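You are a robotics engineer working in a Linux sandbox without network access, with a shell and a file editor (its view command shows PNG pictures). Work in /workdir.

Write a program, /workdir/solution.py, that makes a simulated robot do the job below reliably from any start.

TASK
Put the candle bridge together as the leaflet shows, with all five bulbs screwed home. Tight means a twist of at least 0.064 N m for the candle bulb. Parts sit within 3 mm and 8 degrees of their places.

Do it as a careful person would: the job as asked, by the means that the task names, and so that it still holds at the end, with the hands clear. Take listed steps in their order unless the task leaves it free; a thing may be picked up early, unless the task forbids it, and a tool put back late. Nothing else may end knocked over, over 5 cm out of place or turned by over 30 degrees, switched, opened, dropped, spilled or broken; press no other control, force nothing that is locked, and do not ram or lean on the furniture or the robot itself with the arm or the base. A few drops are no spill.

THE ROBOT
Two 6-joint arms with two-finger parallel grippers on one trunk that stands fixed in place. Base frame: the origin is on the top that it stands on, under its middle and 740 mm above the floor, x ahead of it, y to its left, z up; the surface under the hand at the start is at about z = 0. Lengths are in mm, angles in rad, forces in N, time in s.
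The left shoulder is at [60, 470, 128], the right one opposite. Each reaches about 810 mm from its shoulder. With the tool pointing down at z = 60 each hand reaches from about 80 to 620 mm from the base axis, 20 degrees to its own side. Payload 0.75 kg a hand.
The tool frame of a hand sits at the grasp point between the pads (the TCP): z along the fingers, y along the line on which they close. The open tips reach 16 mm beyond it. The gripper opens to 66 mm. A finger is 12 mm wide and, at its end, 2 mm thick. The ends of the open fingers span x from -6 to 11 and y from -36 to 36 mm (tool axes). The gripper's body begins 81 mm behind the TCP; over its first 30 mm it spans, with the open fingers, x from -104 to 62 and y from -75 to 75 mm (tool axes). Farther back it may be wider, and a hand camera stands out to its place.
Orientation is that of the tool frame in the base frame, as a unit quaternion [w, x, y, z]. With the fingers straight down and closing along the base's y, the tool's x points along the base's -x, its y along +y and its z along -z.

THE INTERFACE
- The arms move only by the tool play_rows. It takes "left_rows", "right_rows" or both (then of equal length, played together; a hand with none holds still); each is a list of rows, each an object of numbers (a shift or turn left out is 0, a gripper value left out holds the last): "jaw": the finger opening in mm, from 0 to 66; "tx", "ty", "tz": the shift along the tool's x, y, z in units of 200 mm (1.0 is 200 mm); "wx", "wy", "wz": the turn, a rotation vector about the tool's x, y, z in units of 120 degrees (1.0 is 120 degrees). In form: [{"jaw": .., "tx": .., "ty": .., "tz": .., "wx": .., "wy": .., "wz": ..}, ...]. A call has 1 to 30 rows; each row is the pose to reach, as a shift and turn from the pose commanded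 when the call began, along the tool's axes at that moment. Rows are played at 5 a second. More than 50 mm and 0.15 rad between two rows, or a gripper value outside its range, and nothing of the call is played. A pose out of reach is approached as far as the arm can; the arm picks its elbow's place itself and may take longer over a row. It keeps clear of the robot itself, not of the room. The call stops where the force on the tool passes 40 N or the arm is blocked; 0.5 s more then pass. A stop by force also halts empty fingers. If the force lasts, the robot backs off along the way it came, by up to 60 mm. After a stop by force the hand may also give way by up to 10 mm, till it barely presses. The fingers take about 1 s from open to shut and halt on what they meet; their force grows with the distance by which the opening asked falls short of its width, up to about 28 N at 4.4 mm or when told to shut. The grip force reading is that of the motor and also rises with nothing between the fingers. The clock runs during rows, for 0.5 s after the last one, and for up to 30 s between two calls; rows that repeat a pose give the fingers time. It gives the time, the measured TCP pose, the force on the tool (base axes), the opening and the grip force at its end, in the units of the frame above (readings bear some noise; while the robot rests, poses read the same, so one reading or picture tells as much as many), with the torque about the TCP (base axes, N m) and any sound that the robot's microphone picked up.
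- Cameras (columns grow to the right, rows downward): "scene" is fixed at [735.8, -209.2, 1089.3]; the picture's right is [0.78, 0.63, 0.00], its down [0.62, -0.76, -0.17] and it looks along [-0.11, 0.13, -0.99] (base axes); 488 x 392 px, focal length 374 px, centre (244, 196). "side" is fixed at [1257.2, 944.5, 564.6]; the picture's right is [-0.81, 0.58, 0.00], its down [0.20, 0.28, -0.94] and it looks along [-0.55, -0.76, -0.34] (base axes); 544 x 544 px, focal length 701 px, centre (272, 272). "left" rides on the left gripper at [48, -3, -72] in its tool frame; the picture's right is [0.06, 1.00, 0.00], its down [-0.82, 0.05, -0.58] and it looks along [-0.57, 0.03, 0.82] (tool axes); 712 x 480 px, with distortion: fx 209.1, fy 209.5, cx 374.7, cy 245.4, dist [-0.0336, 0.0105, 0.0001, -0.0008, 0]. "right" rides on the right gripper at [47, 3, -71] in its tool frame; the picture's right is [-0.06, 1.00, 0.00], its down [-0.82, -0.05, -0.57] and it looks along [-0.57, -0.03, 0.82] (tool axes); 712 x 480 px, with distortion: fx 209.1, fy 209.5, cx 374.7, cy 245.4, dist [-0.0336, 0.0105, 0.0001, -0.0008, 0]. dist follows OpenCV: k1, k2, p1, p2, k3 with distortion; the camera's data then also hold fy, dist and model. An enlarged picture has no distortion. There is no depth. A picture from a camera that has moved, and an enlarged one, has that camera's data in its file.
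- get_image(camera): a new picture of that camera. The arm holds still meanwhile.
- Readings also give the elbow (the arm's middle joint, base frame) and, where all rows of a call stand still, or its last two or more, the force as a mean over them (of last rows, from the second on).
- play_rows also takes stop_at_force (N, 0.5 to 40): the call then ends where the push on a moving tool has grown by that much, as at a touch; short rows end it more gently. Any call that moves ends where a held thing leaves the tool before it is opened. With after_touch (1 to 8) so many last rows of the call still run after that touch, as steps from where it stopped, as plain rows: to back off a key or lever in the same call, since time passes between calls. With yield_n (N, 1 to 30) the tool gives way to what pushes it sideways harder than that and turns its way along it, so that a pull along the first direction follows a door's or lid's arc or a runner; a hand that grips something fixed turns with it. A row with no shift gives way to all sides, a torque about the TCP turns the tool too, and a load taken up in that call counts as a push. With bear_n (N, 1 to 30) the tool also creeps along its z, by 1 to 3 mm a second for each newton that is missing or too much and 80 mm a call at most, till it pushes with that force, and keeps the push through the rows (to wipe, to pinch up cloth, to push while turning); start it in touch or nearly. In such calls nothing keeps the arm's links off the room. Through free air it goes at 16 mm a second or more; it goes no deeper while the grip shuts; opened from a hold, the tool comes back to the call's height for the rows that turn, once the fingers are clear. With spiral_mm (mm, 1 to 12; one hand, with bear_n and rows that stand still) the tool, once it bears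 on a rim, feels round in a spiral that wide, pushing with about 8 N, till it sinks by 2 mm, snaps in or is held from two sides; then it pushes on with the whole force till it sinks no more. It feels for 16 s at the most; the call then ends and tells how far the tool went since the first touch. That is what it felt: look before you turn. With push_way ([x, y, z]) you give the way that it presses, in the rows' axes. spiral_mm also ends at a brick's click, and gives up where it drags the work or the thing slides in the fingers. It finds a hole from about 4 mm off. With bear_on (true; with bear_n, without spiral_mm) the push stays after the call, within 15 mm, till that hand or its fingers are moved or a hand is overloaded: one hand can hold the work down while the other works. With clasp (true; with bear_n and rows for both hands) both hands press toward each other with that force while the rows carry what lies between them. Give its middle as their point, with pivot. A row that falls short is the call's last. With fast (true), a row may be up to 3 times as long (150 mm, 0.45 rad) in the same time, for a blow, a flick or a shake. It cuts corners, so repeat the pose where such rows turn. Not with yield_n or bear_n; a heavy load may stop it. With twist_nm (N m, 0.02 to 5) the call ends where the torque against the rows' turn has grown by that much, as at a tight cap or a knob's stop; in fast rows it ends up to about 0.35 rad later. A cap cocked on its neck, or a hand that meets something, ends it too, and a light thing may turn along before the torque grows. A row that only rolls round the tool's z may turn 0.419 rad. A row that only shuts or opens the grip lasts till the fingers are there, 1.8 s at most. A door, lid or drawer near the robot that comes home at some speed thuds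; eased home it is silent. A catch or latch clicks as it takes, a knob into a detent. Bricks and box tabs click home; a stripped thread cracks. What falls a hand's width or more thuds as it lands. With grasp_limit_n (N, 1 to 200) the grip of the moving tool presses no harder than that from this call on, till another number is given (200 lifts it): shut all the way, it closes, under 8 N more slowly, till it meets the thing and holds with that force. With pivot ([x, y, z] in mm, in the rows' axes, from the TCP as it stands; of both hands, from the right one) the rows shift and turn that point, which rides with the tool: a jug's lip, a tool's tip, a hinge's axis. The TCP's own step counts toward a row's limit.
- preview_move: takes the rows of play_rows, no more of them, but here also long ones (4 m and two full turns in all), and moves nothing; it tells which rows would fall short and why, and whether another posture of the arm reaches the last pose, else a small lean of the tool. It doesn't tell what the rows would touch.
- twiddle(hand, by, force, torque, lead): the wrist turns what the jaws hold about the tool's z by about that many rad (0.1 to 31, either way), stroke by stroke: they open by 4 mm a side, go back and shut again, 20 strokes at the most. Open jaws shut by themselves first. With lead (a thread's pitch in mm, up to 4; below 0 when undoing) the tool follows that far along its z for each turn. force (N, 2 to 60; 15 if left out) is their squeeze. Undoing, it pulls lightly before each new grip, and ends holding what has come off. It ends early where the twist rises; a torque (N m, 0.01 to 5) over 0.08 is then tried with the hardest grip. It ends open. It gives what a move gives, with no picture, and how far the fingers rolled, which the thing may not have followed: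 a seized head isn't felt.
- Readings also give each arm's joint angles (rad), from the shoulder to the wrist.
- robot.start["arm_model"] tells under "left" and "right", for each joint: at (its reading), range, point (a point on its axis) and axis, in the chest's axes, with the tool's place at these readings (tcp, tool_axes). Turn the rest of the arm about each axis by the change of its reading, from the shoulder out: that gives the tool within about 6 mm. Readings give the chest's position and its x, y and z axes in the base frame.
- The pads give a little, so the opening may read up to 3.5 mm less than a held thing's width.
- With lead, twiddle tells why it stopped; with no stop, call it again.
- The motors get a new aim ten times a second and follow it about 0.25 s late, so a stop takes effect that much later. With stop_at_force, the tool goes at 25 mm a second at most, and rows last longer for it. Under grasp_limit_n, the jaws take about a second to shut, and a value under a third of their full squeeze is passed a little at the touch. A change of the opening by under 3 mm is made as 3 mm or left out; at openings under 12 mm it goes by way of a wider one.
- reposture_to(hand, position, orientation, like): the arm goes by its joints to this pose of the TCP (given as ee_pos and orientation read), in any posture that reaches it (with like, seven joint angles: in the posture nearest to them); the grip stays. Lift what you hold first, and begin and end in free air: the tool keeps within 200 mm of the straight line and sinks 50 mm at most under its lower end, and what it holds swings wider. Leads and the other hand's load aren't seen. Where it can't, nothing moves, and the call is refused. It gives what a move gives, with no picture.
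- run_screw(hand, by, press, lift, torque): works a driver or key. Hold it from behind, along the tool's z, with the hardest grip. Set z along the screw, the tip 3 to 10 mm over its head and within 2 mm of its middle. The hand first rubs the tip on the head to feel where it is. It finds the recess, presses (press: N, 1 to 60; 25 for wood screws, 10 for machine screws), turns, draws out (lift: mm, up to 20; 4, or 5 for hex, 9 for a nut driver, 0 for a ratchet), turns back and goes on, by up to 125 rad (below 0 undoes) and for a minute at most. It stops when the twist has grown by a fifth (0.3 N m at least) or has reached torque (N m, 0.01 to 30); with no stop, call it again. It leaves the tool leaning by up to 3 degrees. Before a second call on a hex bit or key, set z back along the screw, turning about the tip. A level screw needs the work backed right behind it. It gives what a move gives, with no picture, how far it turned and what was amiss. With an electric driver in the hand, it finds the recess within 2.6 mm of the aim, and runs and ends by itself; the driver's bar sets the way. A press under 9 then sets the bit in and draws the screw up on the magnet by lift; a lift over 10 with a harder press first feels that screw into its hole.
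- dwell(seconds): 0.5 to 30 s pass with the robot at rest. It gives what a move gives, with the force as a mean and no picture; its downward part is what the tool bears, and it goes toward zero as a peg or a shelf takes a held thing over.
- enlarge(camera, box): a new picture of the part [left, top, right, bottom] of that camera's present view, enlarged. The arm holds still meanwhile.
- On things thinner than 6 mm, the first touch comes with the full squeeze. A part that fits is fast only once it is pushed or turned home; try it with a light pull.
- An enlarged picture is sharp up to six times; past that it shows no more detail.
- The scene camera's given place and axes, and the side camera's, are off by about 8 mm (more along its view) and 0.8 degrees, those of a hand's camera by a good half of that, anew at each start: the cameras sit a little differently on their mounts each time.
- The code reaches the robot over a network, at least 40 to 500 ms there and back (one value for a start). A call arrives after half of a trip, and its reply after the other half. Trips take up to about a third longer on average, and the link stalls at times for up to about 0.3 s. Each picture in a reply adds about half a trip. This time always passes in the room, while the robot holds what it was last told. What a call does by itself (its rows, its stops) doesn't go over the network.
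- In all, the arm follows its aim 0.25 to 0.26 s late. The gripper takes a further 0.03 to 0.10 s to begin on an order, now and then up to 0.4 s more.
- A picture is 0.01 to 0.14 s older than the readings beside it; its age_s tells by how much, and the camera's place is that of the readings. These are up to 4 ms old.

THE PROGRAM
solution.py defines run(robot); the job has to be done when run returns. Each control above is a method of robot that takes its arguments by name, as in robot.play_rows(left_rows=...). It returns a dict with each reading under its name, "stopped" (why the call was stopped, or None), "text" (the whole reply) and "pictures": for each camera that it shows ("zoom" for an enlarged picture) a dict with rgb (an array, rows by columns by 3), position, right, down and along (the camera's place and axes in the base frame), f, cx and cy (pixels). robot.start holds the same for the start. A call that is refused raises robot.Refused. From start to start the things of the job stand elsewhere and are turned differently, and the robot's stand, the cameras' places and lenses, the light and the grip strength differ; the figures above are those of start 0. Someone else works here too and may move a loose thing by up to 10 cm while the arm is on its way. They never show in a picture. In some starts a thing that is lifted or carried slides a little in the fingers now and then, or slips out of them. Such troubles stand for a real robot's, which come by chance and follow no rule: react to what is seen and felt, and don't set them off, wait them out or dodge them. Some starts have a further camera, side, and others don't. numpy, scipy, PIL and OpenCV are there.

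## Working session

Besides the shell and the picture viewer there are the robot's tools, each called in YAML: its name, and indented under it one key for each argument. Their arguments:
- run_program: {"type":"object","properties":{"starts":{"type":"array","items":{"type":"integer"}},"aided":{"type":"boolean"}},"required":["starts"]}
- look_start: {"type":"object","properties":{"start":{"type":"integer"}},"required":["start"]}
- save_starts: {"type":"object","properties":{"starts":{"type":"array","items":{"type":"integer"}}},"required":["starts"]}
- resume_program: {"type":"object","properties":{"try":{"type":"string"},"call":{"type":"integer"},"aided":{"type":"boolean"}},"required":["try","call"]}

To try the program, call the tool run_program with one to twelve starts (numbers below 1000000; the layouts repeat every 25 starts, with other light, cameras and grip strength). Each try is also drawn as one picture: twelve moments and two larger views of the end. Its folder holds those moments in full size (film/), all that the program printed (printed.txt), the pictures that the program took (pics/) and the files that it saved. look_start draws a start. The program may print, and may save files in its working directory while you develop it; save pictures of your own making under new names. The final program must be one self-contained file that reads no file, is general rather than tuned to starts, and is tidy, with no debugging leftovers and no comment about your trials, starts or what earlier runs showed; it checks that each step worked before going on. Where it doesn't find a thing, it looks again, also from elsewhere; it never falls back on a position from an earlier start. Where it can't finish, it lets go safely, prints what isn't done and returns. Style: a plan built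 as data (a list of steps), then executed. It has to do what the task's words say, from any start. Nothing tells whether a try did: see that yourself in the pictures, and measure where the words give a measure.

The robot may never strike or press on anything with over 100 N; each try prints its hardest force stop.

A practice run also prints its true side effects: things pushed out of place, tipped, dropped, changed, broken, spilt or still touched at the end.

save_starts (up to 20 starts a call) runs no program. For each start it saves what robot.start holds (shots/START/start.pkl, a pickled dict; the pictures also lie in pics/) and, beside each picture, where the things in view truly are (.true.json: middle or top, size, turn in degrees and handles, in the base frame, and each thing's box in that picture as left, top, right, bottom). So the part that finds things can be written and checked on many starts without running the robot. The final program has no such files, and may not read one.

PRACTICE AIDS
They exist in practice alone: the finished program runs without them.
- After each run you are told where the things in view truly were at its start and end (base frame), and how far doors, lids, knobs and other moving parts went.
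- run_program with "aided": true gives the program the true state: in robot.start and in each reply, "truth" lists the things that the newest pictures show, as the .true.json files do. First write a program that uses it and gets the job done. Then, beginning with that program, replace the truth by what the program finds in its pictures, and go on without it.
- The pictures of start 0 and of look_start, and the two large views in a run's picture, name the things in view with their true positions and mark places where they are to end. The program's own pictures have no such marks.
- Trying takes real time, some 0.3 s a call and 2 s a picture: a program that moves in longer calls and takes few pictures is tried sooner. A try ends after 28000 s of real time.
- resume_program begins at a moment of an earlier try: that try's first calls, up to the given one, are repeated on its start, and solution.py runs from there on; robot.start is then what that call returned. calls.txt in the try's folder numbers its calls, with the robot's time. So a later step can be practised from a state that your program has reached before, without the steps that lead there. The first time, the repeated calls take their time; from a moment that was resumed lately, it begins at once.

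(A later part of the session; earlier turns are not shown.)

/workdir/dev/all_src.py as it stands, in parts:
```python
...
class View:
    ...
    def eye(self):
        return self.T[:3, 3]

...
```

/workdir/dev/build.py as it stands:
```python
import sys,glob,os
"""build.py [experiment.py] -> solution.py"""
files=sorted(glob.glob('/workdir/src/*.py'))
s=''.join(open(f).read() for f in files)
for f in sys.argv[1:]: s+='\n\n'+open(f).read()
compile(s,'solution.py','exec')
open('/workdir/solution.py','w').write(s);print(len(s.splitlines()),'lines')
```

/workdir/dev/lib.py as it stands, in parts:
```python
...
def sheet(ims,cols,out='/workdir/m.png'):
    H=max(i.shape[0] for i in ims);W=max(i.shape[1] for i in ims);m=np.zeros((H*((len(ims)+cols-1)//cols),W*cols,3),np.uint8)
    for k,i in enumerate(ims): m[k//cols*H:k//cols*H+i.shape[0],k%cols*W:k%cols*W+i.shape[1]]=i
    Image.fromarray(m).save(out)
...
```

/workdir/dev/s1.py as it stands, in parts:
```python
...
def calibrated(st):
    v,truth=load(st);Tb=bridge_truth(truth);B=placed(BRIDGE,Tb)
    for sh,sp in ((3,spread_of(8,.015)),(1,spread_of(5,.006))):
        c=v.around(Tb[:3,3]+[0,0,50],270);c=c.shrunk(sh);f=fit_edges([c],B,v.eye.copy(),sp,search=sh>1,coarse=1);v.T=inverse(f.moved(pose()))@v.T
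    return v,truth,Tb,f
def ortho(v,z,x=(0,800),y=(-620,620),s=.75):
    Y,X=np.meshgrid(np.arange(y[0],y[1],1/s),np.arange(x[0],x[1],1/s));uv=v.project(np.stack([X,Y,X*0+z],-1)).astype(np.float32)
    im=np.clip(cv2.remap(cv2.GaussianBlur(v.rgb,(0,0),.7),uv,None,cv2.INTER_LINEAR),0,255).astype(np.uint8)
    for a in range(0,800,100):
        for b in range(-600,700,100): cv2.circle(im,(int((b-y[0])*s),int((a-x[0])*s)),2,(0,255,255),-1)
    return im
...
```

View /workdir/m.png

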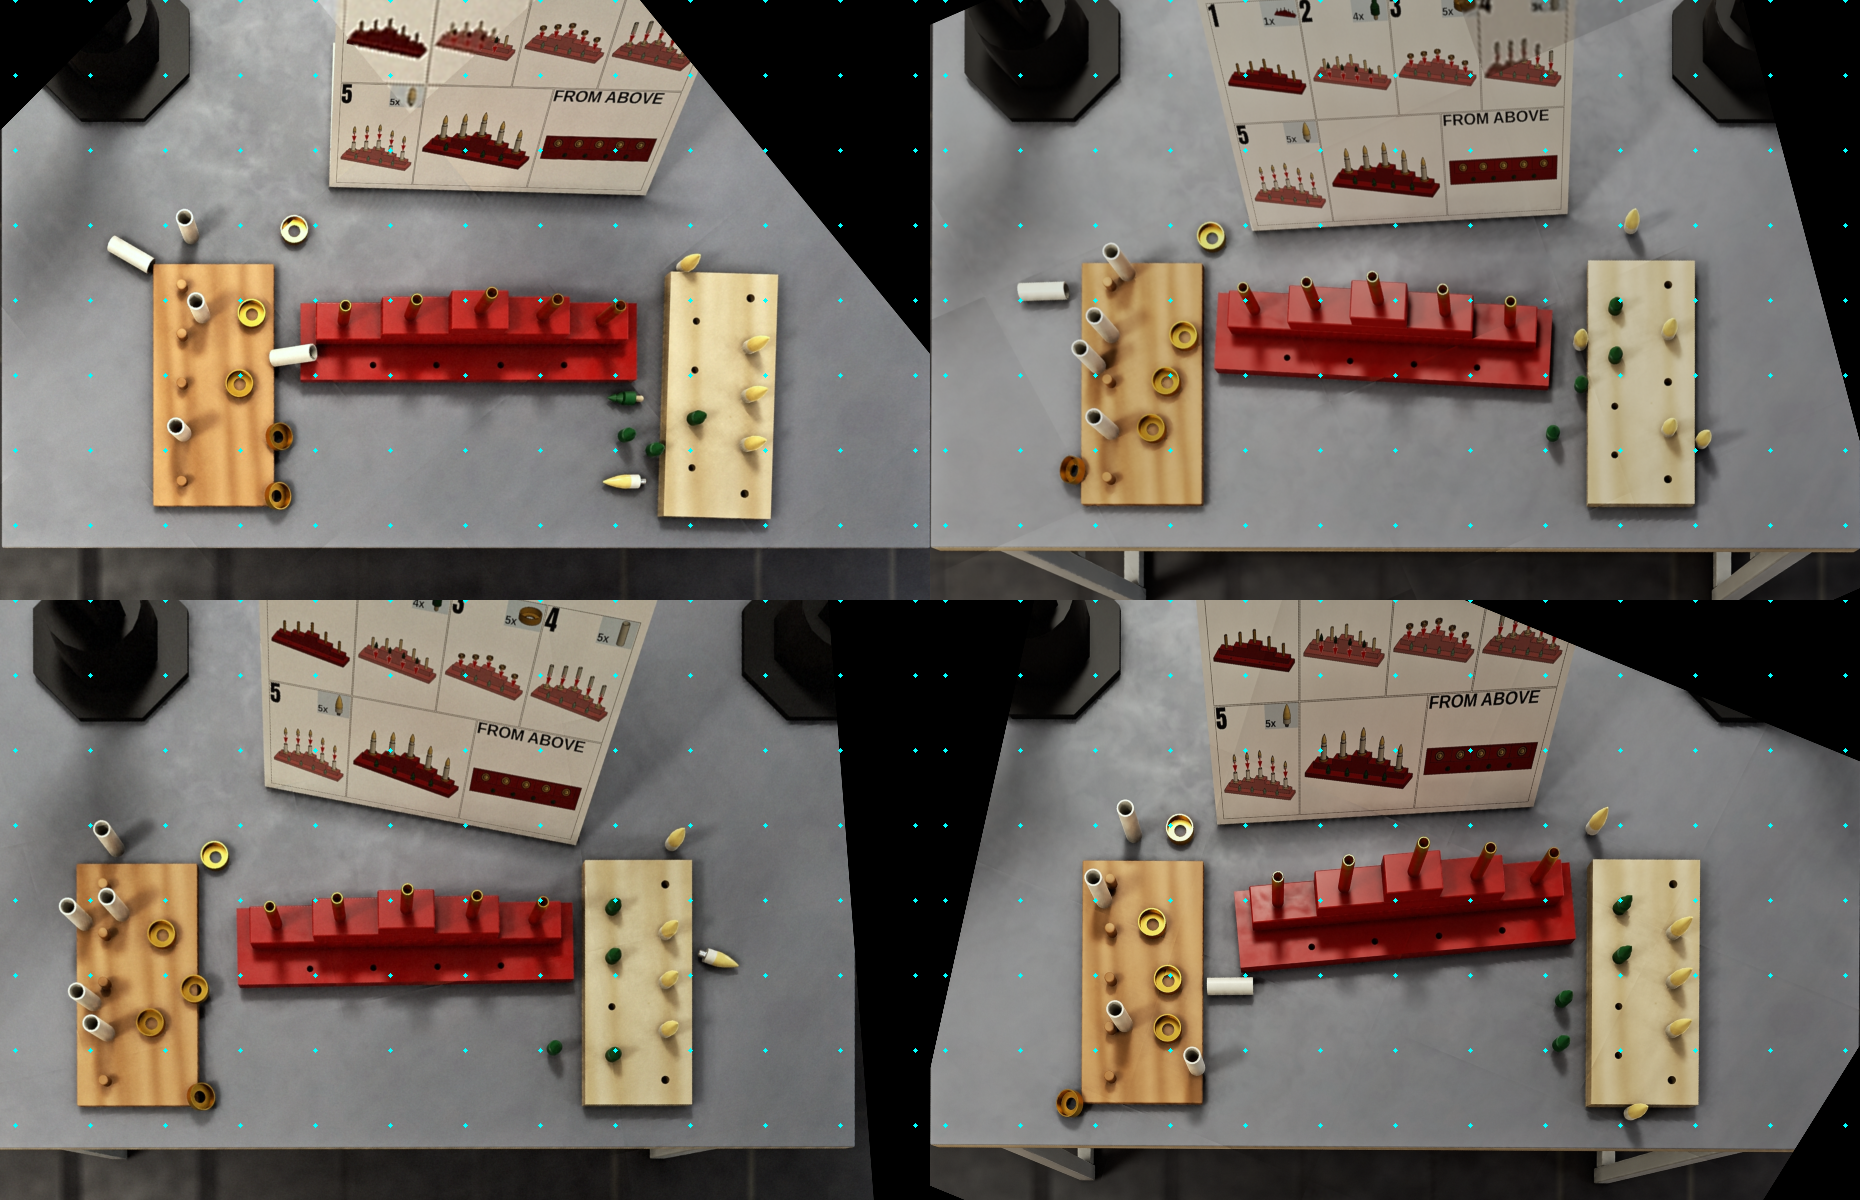

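```bash
cd /workdir; python3 - <<'E'
import re,collections
st=None;d=collections.defaultdict(list)
for l in open('layouts.txt'):
    if l.startswith('---'): st=int(l.split()[-1]);continue
    m=re.match(r'\s*(.*?) \[(.*?)\].*tilt (\d+)',l)
    if st<25: d[m[1]].append((int(m[3]),st,eval(m[2])))
for k,v in d.items():
    print(k,len(v),'upright',sum(t<3 for t,_,_ in v),'lying',sum(87<t<93 for t,_,_ in v))
    print('   ',[(t,s,tuple(int(x) for x in c)) for t,s,c in sorted(v) if not(t<3 or 87<t<93)])
E
cat dev/x5.py
```

```text
candle bridge 25 upright 25 lying 0
    []
candle bulb 25 upright 15 lying 10
    []
candle sleeve 125 upright 104 lying 14
    [(47, 10, (385, -279, 28)), (51, 6, (493, -229, 27)), (53, 23, (464, -330, 28)), (59, 0, (480, -230, 28)), (64, 4, (453, -327, 23)), (77, 8, (508, -233, 29)), (78, 15, (463, -234, 28))]
drip cup 125 upright 101 lying 0
    [(21, 22, (338, -273, 11)), (22, 4, (690, -463, 12)), (22, 6, (340, -318, 12)), (23, 3, (676, -430, 12)), (23, 14, (564, -241, 12)), (24, 6, (688, -309, 12)), (27, 1, (630, -425, 13)), (27, 15, (579, -247, 13)), (29, 19, (684, -310, 13)), (29, 22, (591, -246, 13)), (30, 8, (346, -297, 13)), (34, 0, (584, -248, 14)), (34, 12, (682, -274, 14)), (35, 16, (681, -314, 15)), (36, 18, (628, -420, 15)), (37, 24, (630, -322, 15)), (38, 0, (662, -250, 15)), (38, 12, (428, -250, 15)), (38, 17, (684, -357, 15)), (38, 20, (494, -250, 15)), (39, 11, (630, -341, 15)), (40, 2, (664, -350, 15)), (40, 14, (450, -251, 16)), (40, 18, (350, -355, 15))]
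wooden tree 100 upright 83 lying 11
    [(51, 5, (501, 235, 17)), (53, 14, (467, 234, 16)), (54, 20, (499, 234, 16)), (62, 13, (496, 239, 14)), (64, 18, (427, 231, 13)), (66, 9, (474, 232, 13))]
def run(robot):
    L,R=Arm(robot,'left'),Arm(robot,'right')
    for a in (L,R): jgo(a,radial(a,(260,660*a.outward,290)))
    p=robot.get_image(camera='scene')['pictures']['scene'];v=View(p);H,W=p['rgb'].shape[:2];Z=4
    X=np.array([(x,y,z) for x in np.arange(180,760,25) for y in np.arange(-620,600,25) for z in (0,60)]);uv=v.project(X);uv=uv[v.contains(uv,0)]
    big=cv2.resize(p['rgb'],None,fx=Z,fy=Z,interpolation=cv2.INTER_CUBIC);n=0
    for i,j in np.unique((uv/(W/Z,H/Z)).astype(int),axis=0):
        z=robot.enlarge(camera='scene',box=[int(i*W/Z),int(j*H/Z),int((i+1)*W/Z),int((j+1)*H/Z)])['pictures']['zoom'];big[j*H:(j+1)*H,i*W:(i+1)*W]=z['rgb'];n+=1
    p=dict(p);pickle.dump(dict(small=p,big=dict(p,rgb=big,f=p['f']*Z,cx=p['cx']*Z,cy=p['cy']*Z),truth=robot.start['truth']),open('mosaic.pkl','wb'))
    print(n,W,H,p['f'],p['cx'],p['cy'],z['f']/Z,(z['cx']+i*W)/Z,(z['cy']+j*H)/Z,'dist' in p)
```

```bash
cd /workdir/dev; python3 - <<'E'
from s1 import *
ims=[]
for st in (1,5,7,9):
    v,truth,Tb,f=calibrated(st);ims.append(cv2.resize(np.clip(v.rgb,0,255).astype(np.uint8),None,fx=.42,fy=.42,interpolation=cv2.INTER_AREA));print(st,v.eye,v.f)
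sheet(ims,2)
E
```

```text
1 [1006.98  129.76 1406.75] 2154.0
5 [ 910.97 -117.   1078.62] 1894.4
7 [ 848.09 -461.38 1382.82] 2060.0
9 [ 721.23  250.83 1054.02] 1457.6
```

View /workdir/m.png

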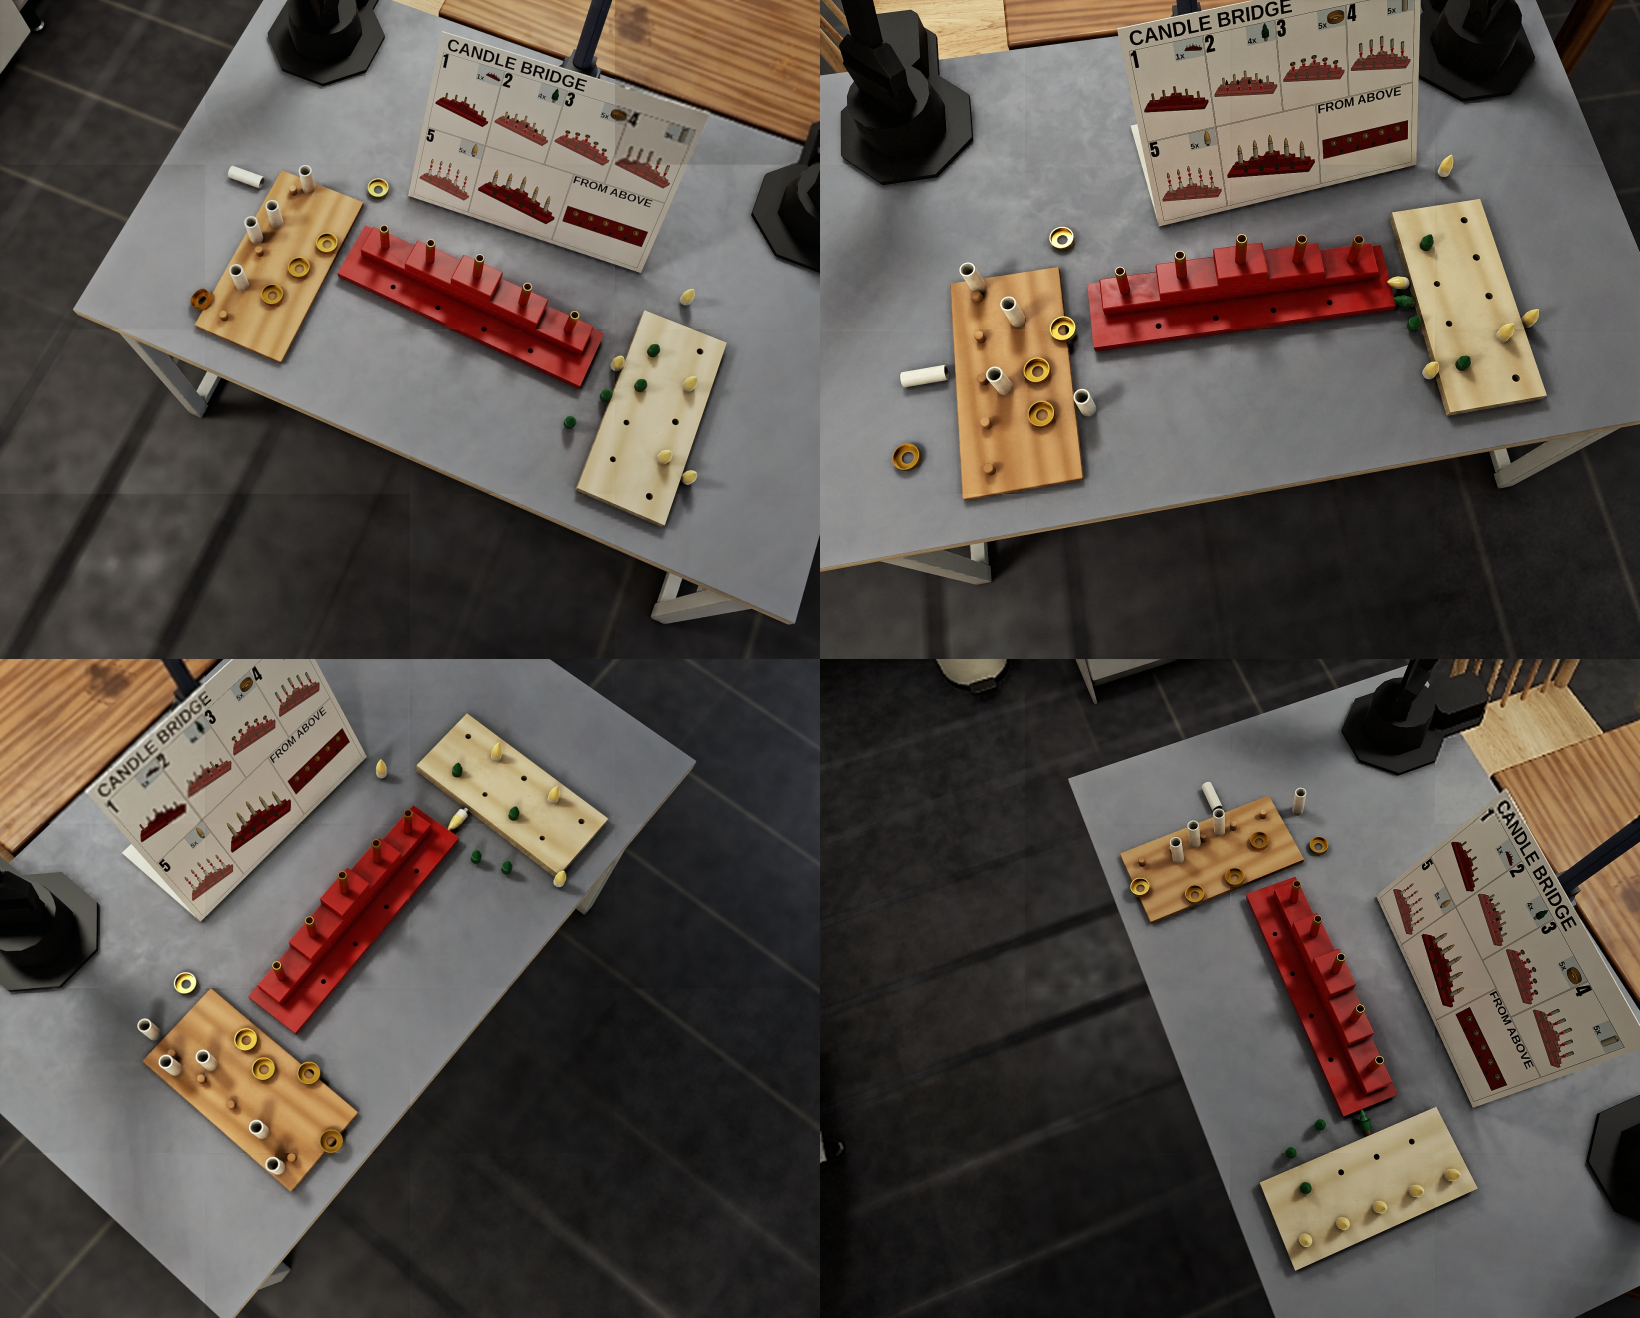

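```bash
cd /workdir; sed -i 's/v=View(p);/v=view_of(p);/' dev/x5.py; sed -i '$d' dev/x5.py; python3 dev/build.py dev/xbase.py dev/x5.py
```

```text
913 lines
```

run_program:
  starts: [12,13,14,15,16,17,18,19,20,21,22,23]
  aided: true

```text
start 12: the program ran to its end; ended at 17 s after 17 calls; force stops 0; side effects: none; picture: runs/016_start12/film.png
truly, at the start (base frame, mm): candle bridge middle [460.0, 0.0, 79.0], turned 90.0 degrees; drip cup middle [682.0, -274.0, 14.0], turned 159.0 degrees; candle sleeve middle [643.0, -375.0, 42.0], turned 90.0 degrees; drip cup middle [592.0, -285.0, 18.0], turned -173.0 degrees; candle sleeve middle [579.0, -375.0, 42.0], turned 90.0 degrees; drip cup middle [428.0, -250.0, 15.0], turned -2.0 degrees; candle sleeve middle [530.0, -394.0, 42.0], turned 75.0 degrees; drip cup middle [436.0, -333.0, 18.0], turned -44.0 degrees; candle sleeve middle [538.0, -236.0, 30.0], turned -178.0 degrees; drip cup middle [309.0, -334.0, 6.0], turned 6.0 degrees; candle sleeve middle [351.0, -239.0, 30.0], turned 50.0 degrees; wooden tree middle [582.0, 202.0, 9.0], turned -160.0 degrees; wooden tree middle [553.0, 217.0, 24.0], turned 76.0 degrees; wooden tree middle [483.0, 290.0, 32.0], turned 90.0 degrees; wooden tree middle [419.0, 290.0, 32.0], turned 90.0 degrees; candle bulb middle [710.0, 229.0, 9.0], turned -126.0 degrees
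truly, at the end (base frame, mm): candle bridge middle [460.0, 0.0, 79.0], turned 90.0 degrees; drip cup middle [682.0, -274.0, 14.0], turned 159.0 degrees; candle sleeve middle [643.0, -375.0, 42.0], turned 90.0 degrees; drip cup middle [592.0, -285.0, 18.0], turned -173.0 degrees; candle sleeve middle [579.0, -375.0, 42.0], turned 90.0 degrees; drip cup middle [428.0, -250.0, 15.0], turned -2.0 degrees; candle sleeve middle [530.0, -394.0, 42.0], turned 75.0 degrees; drip cup middle [436.0, -333.0, 18.0], turned -44.0 degrees; candle sleeve middle [538.0, -236.0, 30.0], turned -178.0 degrees; drip cup middle [309.0, -334.0, 6.0], turned 6.0 degrees; candle sleeve middle [351.0, -239.0, 30.0], turned 50.0 degrees; wooden tree middle [582.0, 202.0, 9.0], turned -160.0 degrees; wooden tree middle [553.0, 217.0, 24.0], turned 76.0 degrees; wooden tree middle [483.0, 290.0, 32.0], turned 90.0 degrees; wooden tree middle [419.0, 290.0, 32.0], turned 90.0 degrees; candle bulb middle [710.0, 229.0, 9.0], turned -126.0 degrees

start 13: the program ran to its end; ended at 11 s after 17 calls; force stops 0; side effects: none; picture: runs/016_start13/film.png
truly, at the start (base frame, mm): candle bridge middle [460.0, 0.0, 79.0], turned 90.0 degrees; drip cup middle [639.0, -414.0, 18.0], turned -101.0 degrees; candle sleeve middle [463.0, -414.0, 42.0], turned 60.0 degrees; drip cup middle [590.0, -306.0, 18.0], turned 89.0 degrees; candle sleeve middle [588.0, -381.0, 42.0], turned 89.0 degrees; drip cup middle [473.0, -280.0, 18.0], turned 51.0 degrees; candle sleeve middle [535.0, -336.0, 42.0], turned 21.0 degrees; drip cup middle [447.0, -350.0, 18.0], turned 98.0 degrees; candle sleeve middle [542.0, -234.0, 30.0], turned 179.0 degrees; drip cup middle [229.0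, -279.0, 6.0], turned 115.0 degrees; candle sleeve middle [313.0, -236.0, 30.0], turned -67.0 degrees; wooden tree middle [482.0, 296.0, 32.0], turned -75.0 degrees; wooden tree middle [496.0, 239.0, 14.0], turned 172.0 degrees; wooden tree middle [571.0, 220.0, 9.0], turned 105.0 degrees; wooden tree middle [442.0, 245.0, 24.0], turned -114.0 degrees; candle bulb middle [541.0, 458.0, 9.0], turned 0.0 degrees
truly, at the end (base frame, mm): candle bridge middle [460.0, 0.0, 79.0], turned 90.0 degrees; drip cup middle [639.0, -414.0, 18.0], turned -101.0 degrees; candle sleeve middle [463.0, -414.0, 42.0], turned 60.0 degrees; drip cup middle [590.0, -306.0, 18.0], turned 89.0 degrees; candle sleeve middle [588.0, -381.0, 42.0], turned 89.0 degrees; drip cup middle [473.0, -280.0, 18.0], turned 51.0 degrees; candle sleeve middle [535.0, -336.0, 42.0], turned 21.0 degrees; drip cup middle [447.0, -350.0, 18.0], turned 98.0 degrees; candle sleeve middle [542.0, -234.0, 30.0], turned 179.0 degrees; drip cup middle [229.0, -279.0, 6.0], turned 115.0 degrees; candle sleeve middle [313.0, -236.0, 30.0], turned -67.0 degrees; wooden tree middle [482.0, 296.0, 32.0], turned -75.0 degrees; wooden tree middle [496.0, 239.0, 14.0], turned 172.0 degrees; wooden tree middle [571.0, 220.0, 9.0], turned 105.0 degrees; wooden tree middle [442.0, 245.0, 24.0], turned -114.0 degrees; candle bulb middle [541.0, 458.0, 9.0], turned 0.0 degrees

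start 14: the program ran to its end; ended at 11 s after 16 calls; force stops 0; side effects: none; picture: runs/016_start14/film.png
truly, at the start (base frame, mm): candle bridge middle [460.0, 0.0, 79.0], turned 90.0 degrees; drip cup middle [643.0, -300.0, 18.0], turned 90.0 degrees; candle sleeve middle [657.0, -351.0, 42.0], turned 150.0 degrees; drip cup middle [579.0, -300.0, 18.0], turned 90.0 degrees; candle sleeve middle [579.0, -375.0, 42.0], turned 90.0 degrees; drip cup middle [564.0, -241.0, 12.0], turned 17.0 degrees; candle sleeve middle [456.0, -320.0, 42.0], turned -113.0 degrees; drip cup middle [450.0, -251.0, 16.0], turned 8.0 degrees; candle sleeve middle [462.0, -361.0, 42.0], turned 76.0 degrees; drip cup middle [342.0, -242.0, 6.0], turned 4.0 degrees; candle sleeve middle [309.0, -317.0, 30.0], turned -157.0 degrees; wooden tree middle [611.0, 290.0, 32.0], turned 90.0 degrees; wooden tree middle [467.0, 234.0, 16.0], turned -8.0 degrees; wooden tree middle [545.0, 160.0, 9.0], turned -28.0 degrees; wooden tree middle [419.0, 290.0, 32.0], turned 90.0 degrees; candle bulb middle [624.0, 242.0, 28.0], turned 176.0 degrees
truly, at the end (base frame, mm): candle bridge middle [460.0, 0.0, 79.0], turned 90.0 degrees; drip cup middle [643.0, -300.0, 18.0], turned 90.0 degrees; candle sleeve middle [657.0, -351.0, 42.0], turned 150.0 degrees; drip cup middle [579.0, -300.0, 18.0], turned 90.0 degrees; candle sleeve middle [579.0, -375.0, 42.0], turned 90.0 degrees; drip cup middle [564.0, -241.0, 12.0], turned 17.0 degrees; candle sleeve middle [456.0, -320.0, 42.0], turned -113.0 degrees; drip cup middle [450.0, -251.0, 16.0], turned 8.0 degrees; candle sleeve middle [462.0, -361.0, 42.0], turned 76.0 degrees; drip cup middle [342.0, -242.0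, 6.0], turned 4.0 degrees; candle sleeve middle [309.0, -317.0, 30.0], turned -157.0 degrees; wooden tree middle [611.0, 290.0, 32.0], turned 90.0 degrees; wooden tree middle [467.0, 234.0, 16.0], turned -8.0 degrees; wooden tree middle [545.0, 160.0, 9.0], turned -28.0 degrees; wooden tree middle [419.0, 290.0, 32.0], turned 90.0 degrees; candle bulb middle [624.0, 242.0, 28.0], turned 176.0 degrees

start 15: the program ran to its end; ended at 11 s after 15 calls; force stops 0; side effects: none; picture: runs/016_start15/film.png
truly, at the start (base frame, mm): candle bridge middle [441.0, 0.0, 79.0], turned 89.0 degrees; drip cup middle [441.0, -401.0, 18.0], turned -88.0 degrees; candle sleeve middle [670.0, -375.0, 42.0], turned 167.0 degrees; drip cup middle [579.0, -247.0, 13.0], turned -151.0 degrees; candle sleeve middle [589.0, -355.0, 42.0], turned -110.0 degrees; drip cup middle [517.0, -303.0, 18.0], turned 90.0 degrees; candle sleeve middle [379.0, -394.0, 42.0], turned 106.0 degrees; drip cup middle [417.0, -305.0, 18.0], turned -159.0 degrees; candle sleeve middle [463.0, -234.0, 28.0], turned 29.0 degrees; drip cup middle [324.0, -302.0, 6.0], turned 117.0 degrees; candle sleeve middle [353.0, -232.0, 30.0], turned 90.0 degrees; wooden tree middle [537.0, 226.0, 24.0], turned 147.0 degrees; wooden tree middle [547.0, 290.0, 32.0], turned 90.0 degrees; wooden tree middle [483.0, 290.0, 32.0], turned 90.0 degrees; wooden tree middle [419.0, 290.0, 32.0], turned 90.0 degrees; candle bulb middle [535.0, 407.0, 28.0], turned -120.0 degrees
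truly, at the end (base frame, mm): candle bridge middle [441.0, 0.0, 79.0], turned 89.0 degrees; drip cup middle [441.0, -401.0, 18.0], turned -88.0 degrees; candle sleeve middle [670.0, -375.0, 42.0], turned 167.0 degrees; drip cup middle [579.0, -247.0, 13.0], turned -151.0 degrees; candle sleeve middle [589.0, -355.0, 42.0], turned -110.0 degrees; drip cup middle [517.0, -303.0, 18.0], turned 90.0 degrees; candle sleeve middle [379.0, -394.0, 42.0], turned 106.0 degrees; drip cup middle [417.0, -305.0, 18.0], turned -159.0 degrees; candle sleeve middle [463.0, -234.0, 28.0], turned 29.0 degrees; drip cup middle [324.0, -302.0, 6.0], turned 117.0 degrees; candle sleeve middle [353.0, -232.0, 30.0], turned 90.0 degrees; wooden tree middle [537.0, 226.0, 24.0], turned 147.0 degrees; wooden tree middle [547.0, 290.0, 32.0], turned 90.0 degrees; wooden tree middle [483.0, 290.0, 32.0], turned 90.0 degrees; wooden tree middle [419.0, 290.0, 32.0], turned 90.0 degrees; candle bulb middle [535.0, 407.0, 28.0], turned -120.0 degrees

start 16: the program ran to its end; ended at 15 s after 17 calls; force stops 0; side effects: none; picture: runs/016_start16/film.png
truly, at the start (base frame, mm): candle bridge middle [483.0, -6.0, 79.0], turned 96.0 degrees; drip cup middle [681.0, -314.0, 15.0], turned 163.0 degrees; candle sleeve middle [665.0, -391.0, 42.0], turned 125.0 degrees; drip cup middle [579.0, -300.0, 18.0], turned 90.0 degrees; candle sleeve middle [579.0, -375.0, 42.0], turned 90.0 degrees; drip cup middle [478.0, -363.0, 18.0], turned -5.0 degrees; candle sleeve middle [538.0, -379.0, 42.0], turned -166.0 degrees; drip cup middle [451.0, -300.0, 18.0], turned 90.0 degrees; candle sleeve middle [429.0, -388.0, 42.0], turned 60.0 degrees; drip cup middle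 [322.0, -289.0, 6.0], turned 132.0 degrees; candle sleeve middle [397.0, -317.0, 42.0], turned 79.0 degrees; wooden tree middle [586.0, 231.0, 24.0], turned 135.0 degrees; wooden tree middle [547.0, 290.0, 32.0], turned 90.0 degrees; wooden tree middle [483.0, 290.0, 32.0], turned 90.0 degrees; wooden tree middle [419.0, 290.0, 32.0], turned 90.0 degrees; candle bulb middle [685.0, 322.0, 28.0], turned 5.0 degrees
truly, at the end (base frame, mm): candle bridge middle [483.0, -6.0, 79.0], turned 96.0 degrees; drip cup middle [681.0, -314.0, 15.0], turned 163.0 degrees; candle sleeve middle [665.0, -391.0, 42.0], turned 125.0 degrees; drip cup middle [579.0, -300.0, 18.0], turned 90.0 degrees; candle sleeve middle [579.0, -375.0, 42.0], turned 90.0 degrees; drip cup middle [478.0, -363.0, 18.0], turned -5.0 degrees; candle sleeve middle [538.0, -379.0, 42.0], turned -166.0 degrees; drip cup middle [451.0, -300.0, 18.0], turned 90.0 degrees; candle sleeve middle [429.0, -388.0, 42.0], turned 60.0 degrees; drip cup middle [322.0, -289.0, 6.0], turned 132.0 degrees; candle sleeve middle [397.0, -317.0, 42.0], turned 79.0 degrees; wooden tree middle [586.0, 231.0, 24.0], turned 135.0 degrees; wooden tree middle [547.0, 290.0, 32.0], turned 90.0 degrees; wooden tree middle [483.0, 290.0, 32.0], turned 90.0 degrees; wooden tree middle [419.0, 290.0, 32.0], turned 90.0 degrees; candle bulb middle [685.0, 322.0, 28.0], turned 5.0 degrees

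start 17: the program ran to its end; ended at 16 s after 14 calls; force stops 0; side effects: none; picture: runs/016_start17/film.png
truly, at the start (base frame, mm): candle bridge middle [456.0, 15.0, 79.0], turned 95.0 degrees; drip cup middle [684.0, -357.0, 15.0], turned -70.0 degrees; candle sleeve middle [624.0, -357.0, 42.0], turned -48.0 degrees; drip cup middle [586.0, -298.0, 18.0], turned 87.0 degrees; candle sleeve middle [583.0, -373.0, 42.0], turned 87.0 degrees; drip cup middle [524.0, -251.0, 18.0], turned 119.0 degrees; candle sleeve middle [472.0, -387.0, 42.0], turned 42.0 degrees; drip cup middle [433.0, -263.0, 18.0], turned -20.0 degrees; candle sleeve middle [430.0, -364.0, 42.0], turned 126.0 degrees; drip cup middle [226.0, -305.0, 6.0], turned -133.0 degrees; candle sleeve middle [290.0, -237.0, 30.0], turned -53.0 degrees; wooden tree middle [611.0, 290.0, 32.0], turned 90.0 degrees; wooden tree middle [553.0, 225.0, 24.0], turned 169.0 degrees; wooden tree middle [591.0, 232.0, 9.0], turned -18.0 degrees; wooden tree middle [419.0, 290.0, 32.0], turned 90.0 degrees; candle bulb middle [549.0, 455.0, 9.0], turned -156.0 degrees
truly, at the end (base frame, mm): candle bridge middle [456.0, 15.0, 79.0], turned 95.0 degrees; drip cup middle [684.0, -357.0, 15.0], turned -70.0 degrees; candle sleeve middle [624.0, -357.0, 42.0], turned -48.0 degrees; drip cup middle [586.0, -298.0, 18.0], turned 87.0 degrees; candle sleeve middle [583.0, -373.0, 42.0], turned 87.0 degrees; drip cup middle [524.0, -251.0, 18.0], turned 119.0 degrees; candle sleeve middle [472.0, -387.0, 42.0], turned 42.0 degrees; drip cup middle [433.0, -263.0, 18.0], turned -20.0 degrees; candle sleeve middle [430.0, -364.0, 42.0], turned 126.0 degrees; drip cup middle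 [226.0, -305.0, 6.0], turned -133.0 degrees; candle sleeve middle [290.0, -237.0, 30.0], turned -53.0 degrees; wooden tree middle [611.0, 290.0, 32.0], turned 90.0 degrees; wooden tree middle [553.0, 225.0, 24.0], turned 169.0 degrees; wooden tree middle [591.0, 232.0, 9.0], turned -18.0 degrees; wooden tree middle [419.0, 290.0, 32.0], turned 90.0 degrees; candle bulb middle [549.0, 455.0, 9.0], turned -156.0 degrees

start 18: the program ran to its end; ended at 19 s after 17 calls; force stops 0; side effects: none; picture: runs/016_start18/film.png
truly, at the start (base frame, mm): candle bridge middle [456.0, -8.0, 79.0], turned 94.0 degrees; drip cup middle [628.0, -420.0, 15.0], turned -13.0 degrees; candle sleeve middle [581.0, -460.0, 10.0], turned 178.0 degrees; drip cup middle [593.0, -328.0, 18.0], turned 177.0 degrees; candle sleeve middle [597.0, -213.0, 10.0], turned -174.0 degrees; drip cup middle [536.0, -312.0, 18.0], turned 115.0 degrees; candle sleeve middle [499.0, -394.0, 42.0], turned -19.0 degrees; drip cup middle [451.0, -300.0, 18.0], turned 90.0 degrees; candle sleeve middle [454.0, -345.0, 42.0], turned 64.0 degrees; drip cup middle [350.0, -355.0, 15.0], turned -23.0 degrees; candle sleeve middle [339.0, -303.0, 30.0], turned 45.0 degrees; wooden tree middle [602.0, 227.0, 24.0], turned -120.0 degrees; wooden tree middle [560.0, 213.0, 24.0], turned 106.0 degrees; wooden tree middle [427.0, 231.0, 13.0], turned -119.0 degrees; wooden tree middle [419.0, 290.0, 32.0], turned 90.0 degrees; candle bulb middle [641.0, 244.0, 28.0], turned -168.0 degrees
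truly, at the end (base frame, mm): candle bridge middle [456.0, -8.0, 79.0], turned 94.0 degrees; drip cup middle [628.0, -420.0, 15.0], turned -13.0 degrees; candle sleeve middle [581.0, -460.0, 10.0], turned 178.0 degrees; drip cup middle [593.0, -328.0, 18.0], turned 177.0 degrees; candle sleeve middle [597.0, -213.0, 10.0], turned -174.0 degrees; drip cup middle [536.0, -312.0, 18.0], turned 115.0 degrees; candle sleeve middle [499.0, -394.0, 42.0], turned -19.0 degrees; drip cup middle [451.0, -300.0, 18.0], turned 90.0 degrees; candle sleeve middle [454.0, -345.0, 42.0], turned 64.0 degrees; drip cup middle [350.0, -355.0, 15.0], turned -23.0 degrees; candle sleeve middle [339.0, -303.0, 30.0], turned 45.0 degrees; wooden tree middle [602.0, 227.0, 24.0], turned -120.0 degrees; wooden tree middle [560.0, 213.0, 24.0], turned 106.0 degrees; wooden tree middle [427.0, 231.0, 13.0], turned -119.0 degrees; wooden tree middle [419.0, 290.0, 32.0], turned 90.0 degrees; candle bulb middle [641.0, 244.0, 28.0], turned -168.0 degrees

start 19: the program ran to its end; ended at 12 s after 14 calls; force stops 0; side effects: none; picture: runs/016_start19/film.png
truly, at the start (base frame, mm): candle bridge middle [448.0, -6.0, 79.0], turned 91.0 degrees; drip cup middle [684.0, -310.0, 13.0], turned -66.0 degrees; candle sleeve middle [422.0, -465.0, 10.0], turned -176.0 degrees; drip cup middle [579.0, -300.0, 18.0], turned 90.0 degrees; candle sleeve middle [579.0, -375.0, 42.0], turned 90.0 degrees; drip cup middle [495.0, -268.0, 18.0], turned -102.0 degrees; candle sleeve middle [492.0, -357.0, 42.0], turned -83.0 degrees; drip cup middle [441.0, -260.0, 18.0], turned -4.0 degrees; candle sleeve middle [473.0, -320.0, 42.0], turned 97.0 degrees; drip cup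 middle [337.0, -233.0, 6.0], turned 63.0 degrees; candle sleeve middle [339.0, -291.0, 30.0], turned 29.0 degrees; wooden tree middle [611.0, 209.0, 24.0], turned -4.0 degrees; wooden tree middle [545.0, 314.0, 32.0], turned 85.0 degrees; wooden tree middle [555.0, 207.0, 24.0], turned -127.0 degrees; wooden tree middle [417.0, 325.0, 32.0], turned 85.0 degrees; candle bulb middle [647.0, 375.0, 38.0], turned 85.0 degrees
truly, at the end (base frame, mm): candle bridge middle [448.0, -6.0, 79.0], turned 91.0 degrees; drip cup middle [684.0, -310.0, 13.0], turned -66.0 degrees; candle sleeve middle [422.0, -465.0, 10.0], turned -176.0 degrees; drip cup middle [579.0, -300.0, 18.0], turned 90.0 degrees; candle sleeve middle [579.0, -375.0, 42.0], turned 90.0 degrees; drip cup middle [495.0, -268.0, 18.0], turned -102.0 degrees; candle sleeve middle [492.0, -357.0, 42.0], turned -83.0 degrees; drip cup middle [441.0, -260.0, 18.0], turned -4.0 degrees; candle sleeve middle [473.0, -320.0, 42.0], turned 97.0 degrees; drip cup middle [337.0, -233.0, 6.0], turned 63.0 degrees; candle sleeve middle [339.0, -291.0, 30.0], turned 29.0 degrees; wooden tree middle [611.0, 209.0, 24.0], turned -4.0 degrees; wooden tree middle [545.0, 314.0, 32.0], turned 85.0 degrees; wooden tree middle [555.0, 207.0, 24.0], turned -127.0 degrees; wooden tree middle [417.0, 325.0, 32.0], turned 85.0 degrees; candle bulb middle [647.0, 375.0, 38.0], turned 85.0 degrees

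start 20: the program ran to its end; ended at 16 s after 14 calls; force stops 0; side effects: none; picture: runs/016_start20/film.png
truly, at the start (base frame, mm): candle bridge middle [460.0, 0.0, 79.0], turned 90.0 degrees; drip cup middle [657.0, -336.0, 18.0], turned 2.0 degrees; candle sleeve middle [695.0, -446.0, 10.0], turned -127.0 degrees; drip cup middle [579.0, -300.0, 18.0], turned 90.0 degrees; candle sleeve middle [579.0, -375.0, 42.0], turned 90.0 degrees; drip cup middle [494.0, -250.0, 15.0], turned -179.0 degrees; candle sleeve middle [405.0, -301.0, 42.0], turned -121.0 degrees; drip cup middle [499.0, -311.0, 18.0], turned 29.0 degrees; candle sleeve middle [487.0, -372.0, 42.0], turned -162.0 degrees; drip cup middle [319.0, -308.0, 6.0], turned -157.0 degrees; candle sleeve middle [387.0, -375.0, 42.0], turned 90.0 degrees; wooden tree middle [499.0, 234.0, 16.0], turned 118.0 degrees; wooden tree middle [547.0, 290.0, 32.0], turned 90.0 degrees; wooden tree middle [542.0, 217.0, 24.0], turned -20.0 degrees; wooden tree middle [419.0, 290.0, 32.0], turned 90.0 degrees; candle bulb middle [610.0, 450.0, 9.0], turned 178.0 degrees
truly, at the end (base frame, mm): candle bridge middle [460.0, 0.0, 79.0], turned 90.0 degrees; drip cup middle [657.0, -336.0, 18.0], turned 2.0 degrees; candle sleeve middle [695.0, -446.0, 10.0], turned -127.0 degrees; drip cup middle [579.0, -300.0, 18.0], turned 90.0 degrees; candle sleeve middle [579.0, -375.0, 42.0], turned 90.0 degrees; drip cup middle [494.0, -250.0, 15.0], turned -179.0 degrees; candle sleeve middle [405.0, -301.0, 42.0], turned -121.0 degrees; drip cup middle [499.0, -311.0, 18.0], turned 29.0 degrees; candle sleeve middle [487.0, -372.0, 42.0], turned -162.0 degrees; drip cup middle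 [319.0, -308.0, 6.0], turned -157.0 degrees; candle sleeve middle [387.0, -375.0, 42.0], turned 90.0 degrees; wooden tree middle [499.0, 234.0, 16.0], turned 118.0 degrees; wooden tree middle [547.0, 290.0, 32.0], turned 90.0 degrees; wooden tree middle [542.0, 217.0, 24.0], turned -20.0 degrees; wooden tree middle [419.0, 290.0, 32.0], turned 90.0 degrees; candle bulb middle [610.0, 450.0, 9.0], turned 178.0 degrees

start 21: the program ran to its end; ended at 16 s after 16 calls; force stops 0; side effects: none; picture: runs/016_start21/film.png
truly, at the start (base frame, mm): candle bridge middle [457.0, -2.0, 79.0], turned 90.0 degrees; drip cup middle [673.0, -265.0, 18.0], turned -162.0 degrees; candle sleeve middle [638.0, -447.0, 10.0], turned -177.0 degrees; drip cup middle [589.0, -296.0, 18.0], turned 90.0 degrees; candle sleeve middle [588.0, -371.0, 42.0], turned 90.0 degrees; drip cup middle [515.0, -320.0, 18.0], turned 130.0 degrees; candle sleeve middle [554.0, -235.0, 30.0], turned 153.0 degrees; drip cup middle [438.0, -318.0, 18.0], turned -76.0 degrees; candle sleeve middle [476.0, -259.0, 42.0], turned -82.0 degrees; drip cup middle [372.0, -317.0, 18.0], turned 97.0 degrees; candle sleeve middle [335.0, -372.0, 30.0], turned -4.0 degrees; wooden tree middle [520.0, 217.0, 9.0], turned -163.0 degrees; wooden tree middle [422.0, 247.0, 24.0], turned 152.0 degrees; wooden tree middle [612.0, 208.0, 24.0], turned 72.0 degrees; wooden tree middle [432.0, 310.0, 32.0], turned 86.0 degrees; candle bulb middle [655.0, 458.0, 9.0], turned -166.0 degrees
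truly, at the end (base frame, mm): candle bridge middle [457.0, -2.0, 79.0], turned 90.0 degrees; drip cup middle [673.0, -265.0, 18.0], turned -162.0 degrees; candle sleeve middle [638.0, -447.0, 10.0], turned -177.0 degrees; drip cup middle [589.0, -296.0, 18.0], turned 90.0 degrees; candle sleeve middle [588.0, -371.0, 42.0], turned 90.0 degrees; drip cup middle [515.0, -320.0, 18.0], turned 130.0 degrees; candle sleeve middle [554.0, -235.0, 30.0], turned 153.0 degrees; drip cup middle [438.0, -318.0, 18.0], turned -76.0 degrees; candle sleeve middle [476.0, -259.0, 42.0], turned -82.0 degrees; drip cup middle [372.0, -317.0, 18.0], turned 97.0 degrees; candle sleeve middle [335.0, -372.0, 30.0], turned -4.0 degrees; wooden tree middle [520.0, 217.0, 9.0], turned -163.0 degrees; wooden tree middle [422.0, 247.0, 24.0], turned 152.0 degrees; wooden tree middle [612.0, 208.0, 24.0], turned 72.0 degrees; wooden tree middle [432.0, 310.0, 32.0], turned 86.0 degrees; candle bulb middle [655.0, 458.0, 9.0], turned -166.0 degrees

start 22: the program ran to its end; ended at 12 s after 16 calls; force stops 0; side effects: none; picture: runs/016_start22/film.png
truly, at the start (base frame, mm): candle bridge middle [447.0, -8.0, 79.0], turned 94.0 degrees; drip cup middle [673.0, -279.0, 18.0], turned -89.0 degrees; candle sleeve middle [653.0, -404.0, 42.0], turned -16.0 degrees; drip cup middle [591.0, -246.0, 13.0], turned -177.0 degrees; candle sleeve middle [579.0, -375.0, 42.0], turned 90.0 degrees; drip cup middle [525.0, -270.0, 18.0], turned -24.0 degrees; candle sleeve middle [515.0, -375.0, 42.0], turned 90.0 degrees; drip cup middle [451.0, -300.0, 18.0], turned 90.0 degrees; candle sleeve middle [406.0, -274.0, 42.0], turned -143.0 degrees; drip cup middle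 [338.0, -273.0, 11.0], turned -57.0 degrees; candle sleeve middle [342.0, -346.0, 30.0], turned 169.0 degrees; wooden tree middle [611.0, 290.0, 32.0], turned 90.0 degrees; wooden tree middle [547.0, 290.0, 32.0], turned 90.0 degrees; wooden tree middle [486.0, 246.0, 24.0], turned -142.0 degrees; wooden tree middle [445.0, 233.0, 9.0], turned 145.0 degrees; candle bulb middle [549.0, 405.0, 28.0], turned 75.0 degrees
truly, at the end (base frame, mm): candle bridge middle [447.0, -8.0, 79.0], turned 94.0 degrees; drip cup middle [673.0, -279.0, 18.0], turned -89.0 degrees; candle sleeve middle [653.0, -404.0, 42.0], turned -16.0 degrees; drip cup middle [591.0, -246.0, 13.0], turned -177.0 degrees; candle sleeve middle [579.0, -375.0, 42.0], turned 90.0 degrees; drip cup middle [525.0, -270.0, 18.0], turned -24.0 degrees; candle sleeve middle [515.0, -375.0, 42.0], turned 90.0 degrees; drip cup middle [451.0, -300.0, 18.0], turned 90.0 degrees; candle sleeve middle [406.0, -274.0, 42.0], turned -143.0 degrees; drip cup middle [338.0, -273.0, 11.0], turned -57.0 degrees; candle sleeve middle [342.0, -346.0, 30.0], turned 169.0 degrees; wooden tree middle [611.0, 290.0, 32.0], turned 90.0 degrees; wooden tree middle [547.0, 290.0, 32.0], turned 90.0 degrees; wooden tree middle [486.0, 246.0, 24.0], turned -142.0 degrees; wooden tree middle [445.0, 233.0, 9.0], turned 145.0 degrees; candle bulb middle [549.0, 405.0, 28.0], turned 75.0 degrees

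start 23: the program ran to its end; ended at 15 s after 14 calls; force stops 0; side effects: none; picture: runs/016_start23/film.png
truly, at the start (base frame, mm): candle bridge middle [453.0, -100.0, 79.0], turned 91.0 degrees; drip cup middle [647.0, -435.0, 18.0], turned 96.0 degrees; candle sleeve middle [582.0, -513.0, 42.0], turned 103.0 degrees; drip cup middle [567.0, -356.0, 18.0], turned 53.0 degrees; candle sleeve middle [579.0, -475.0, 42.0], turned 90.0 degrees; drip cup middle [528.0, -419.0, 18.0], turned 93.0 degrees; candle sleeve middle [464.0, -330.0, 28.0], turned -153.0 degrees; drip cup middle [451.0, -400.0, 18.0], turned 90.0 degrees; candle sleeve middle [497.0, -478.0, 42.0], turned -46.0 degrees; drip cup middle [288.0, -444.0, 6.0], turned 170.0 degrees; candle sleeve middle [305.0, -373.0, 30.0], turned -178.0 degrees; wooden tree middle [544.0, 118.0, 24.0], turned -103.0 degrees; wooden tree middle [560.0, 220.0, 32.0], turned 95.0 degrees; wooden tree middle [579.0, 142.0, 24.0], turned 86.0 degrees; wooden tree middle [510.0, 139.0, 9.0], turned -180.0 degrees; candle bulb middle [713.0, 264.0, 9.0], turned 90.0 degrees
truly, at the end (base frame, mm): candle bridge middle [453.0, -100.0, 79.0], turned 91.0 degrees; drip cup middle [647.0, -435.0, 18.0], turned 96.0 degrees; candle sleeve middle [582.0, -513.0, 42.0], turned 103.0 degrees; drip cup middle [567.0, -356.0, 18.0], turned 53.0 degrees; candle sleeve middle [579.0, -475.0, 42.0], turned 90.0 degrees; drip cup middle [528.0, -419.0, 18.0], turned 93.0 degrees; candle sleeve middle [464.0, -330.0, 28.0], turned -153.0 degrees; drip cup middle [451.0, -400.0, 18.0], turned 90.0 degrees; candle sleeve middle [497.0, -478.0, 42.0], turned -46.0 degrees; drip cup middle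 [288.0, -444.0, 6.0], turned 170.0 degrees; candle sleeve middle [305.0, -373.0, 30.0], turned -178.0 degrees; wooden tree middle [544.0, 118.0, 24.0], turned -103.0 degrees; wooden tree middle [560.0, 220.0, 32.0], turned 95.0 degrees; wooden tree middle [579.0, 142.0, 24.0], turned 86.0 degrees; wooden tree middle [510.0, 139.0, 9.0], turned -180.0 degrees; candle bulb middle [713.0, 264.0, 9.0], turned 90.0 degrees
```

```bash
cd /workdir/dev; python3 - <<'E'
from s1 import *
ims=[]
for st in range(12,24):
    v,truth,Tb,f=calibrated(st);im=ortho(v,0,(150,800),(-560,560),.56);cv2.putText(im,str(st),(5,20),0,.7,(0,255,255),2);ims.append(im);print(st,v.eye.round(),round(v.f),round(f.found,2))
sheet(ims,3)
E
```

```text
12 [ 807.   52. 1018.] 1650 0.69
13 [ 862.  -98. 1070.] 1770 0.69
14 [ 730.   57. 1087.] 1713 0.75
15 [ 749.   82. 1103.] 1569 0.75
16 [ 847.  -88. 1035.] 1786 0.69
17 [ 807.  445. 1169.] 1358 0.72
18 [ 827.  130. 1085.] 1826 0.69
19 [ 555. -183. 1153.] 1396 0.71
20 [ 718.  234. 1141.] 1398 0.72
21 [ 789.  -11. 1112.] 1676 0.71
22 [ 681.   -0. 1091.] 1551 0.67
23 [ 478.   36. 1154.] 1305 0.76
```

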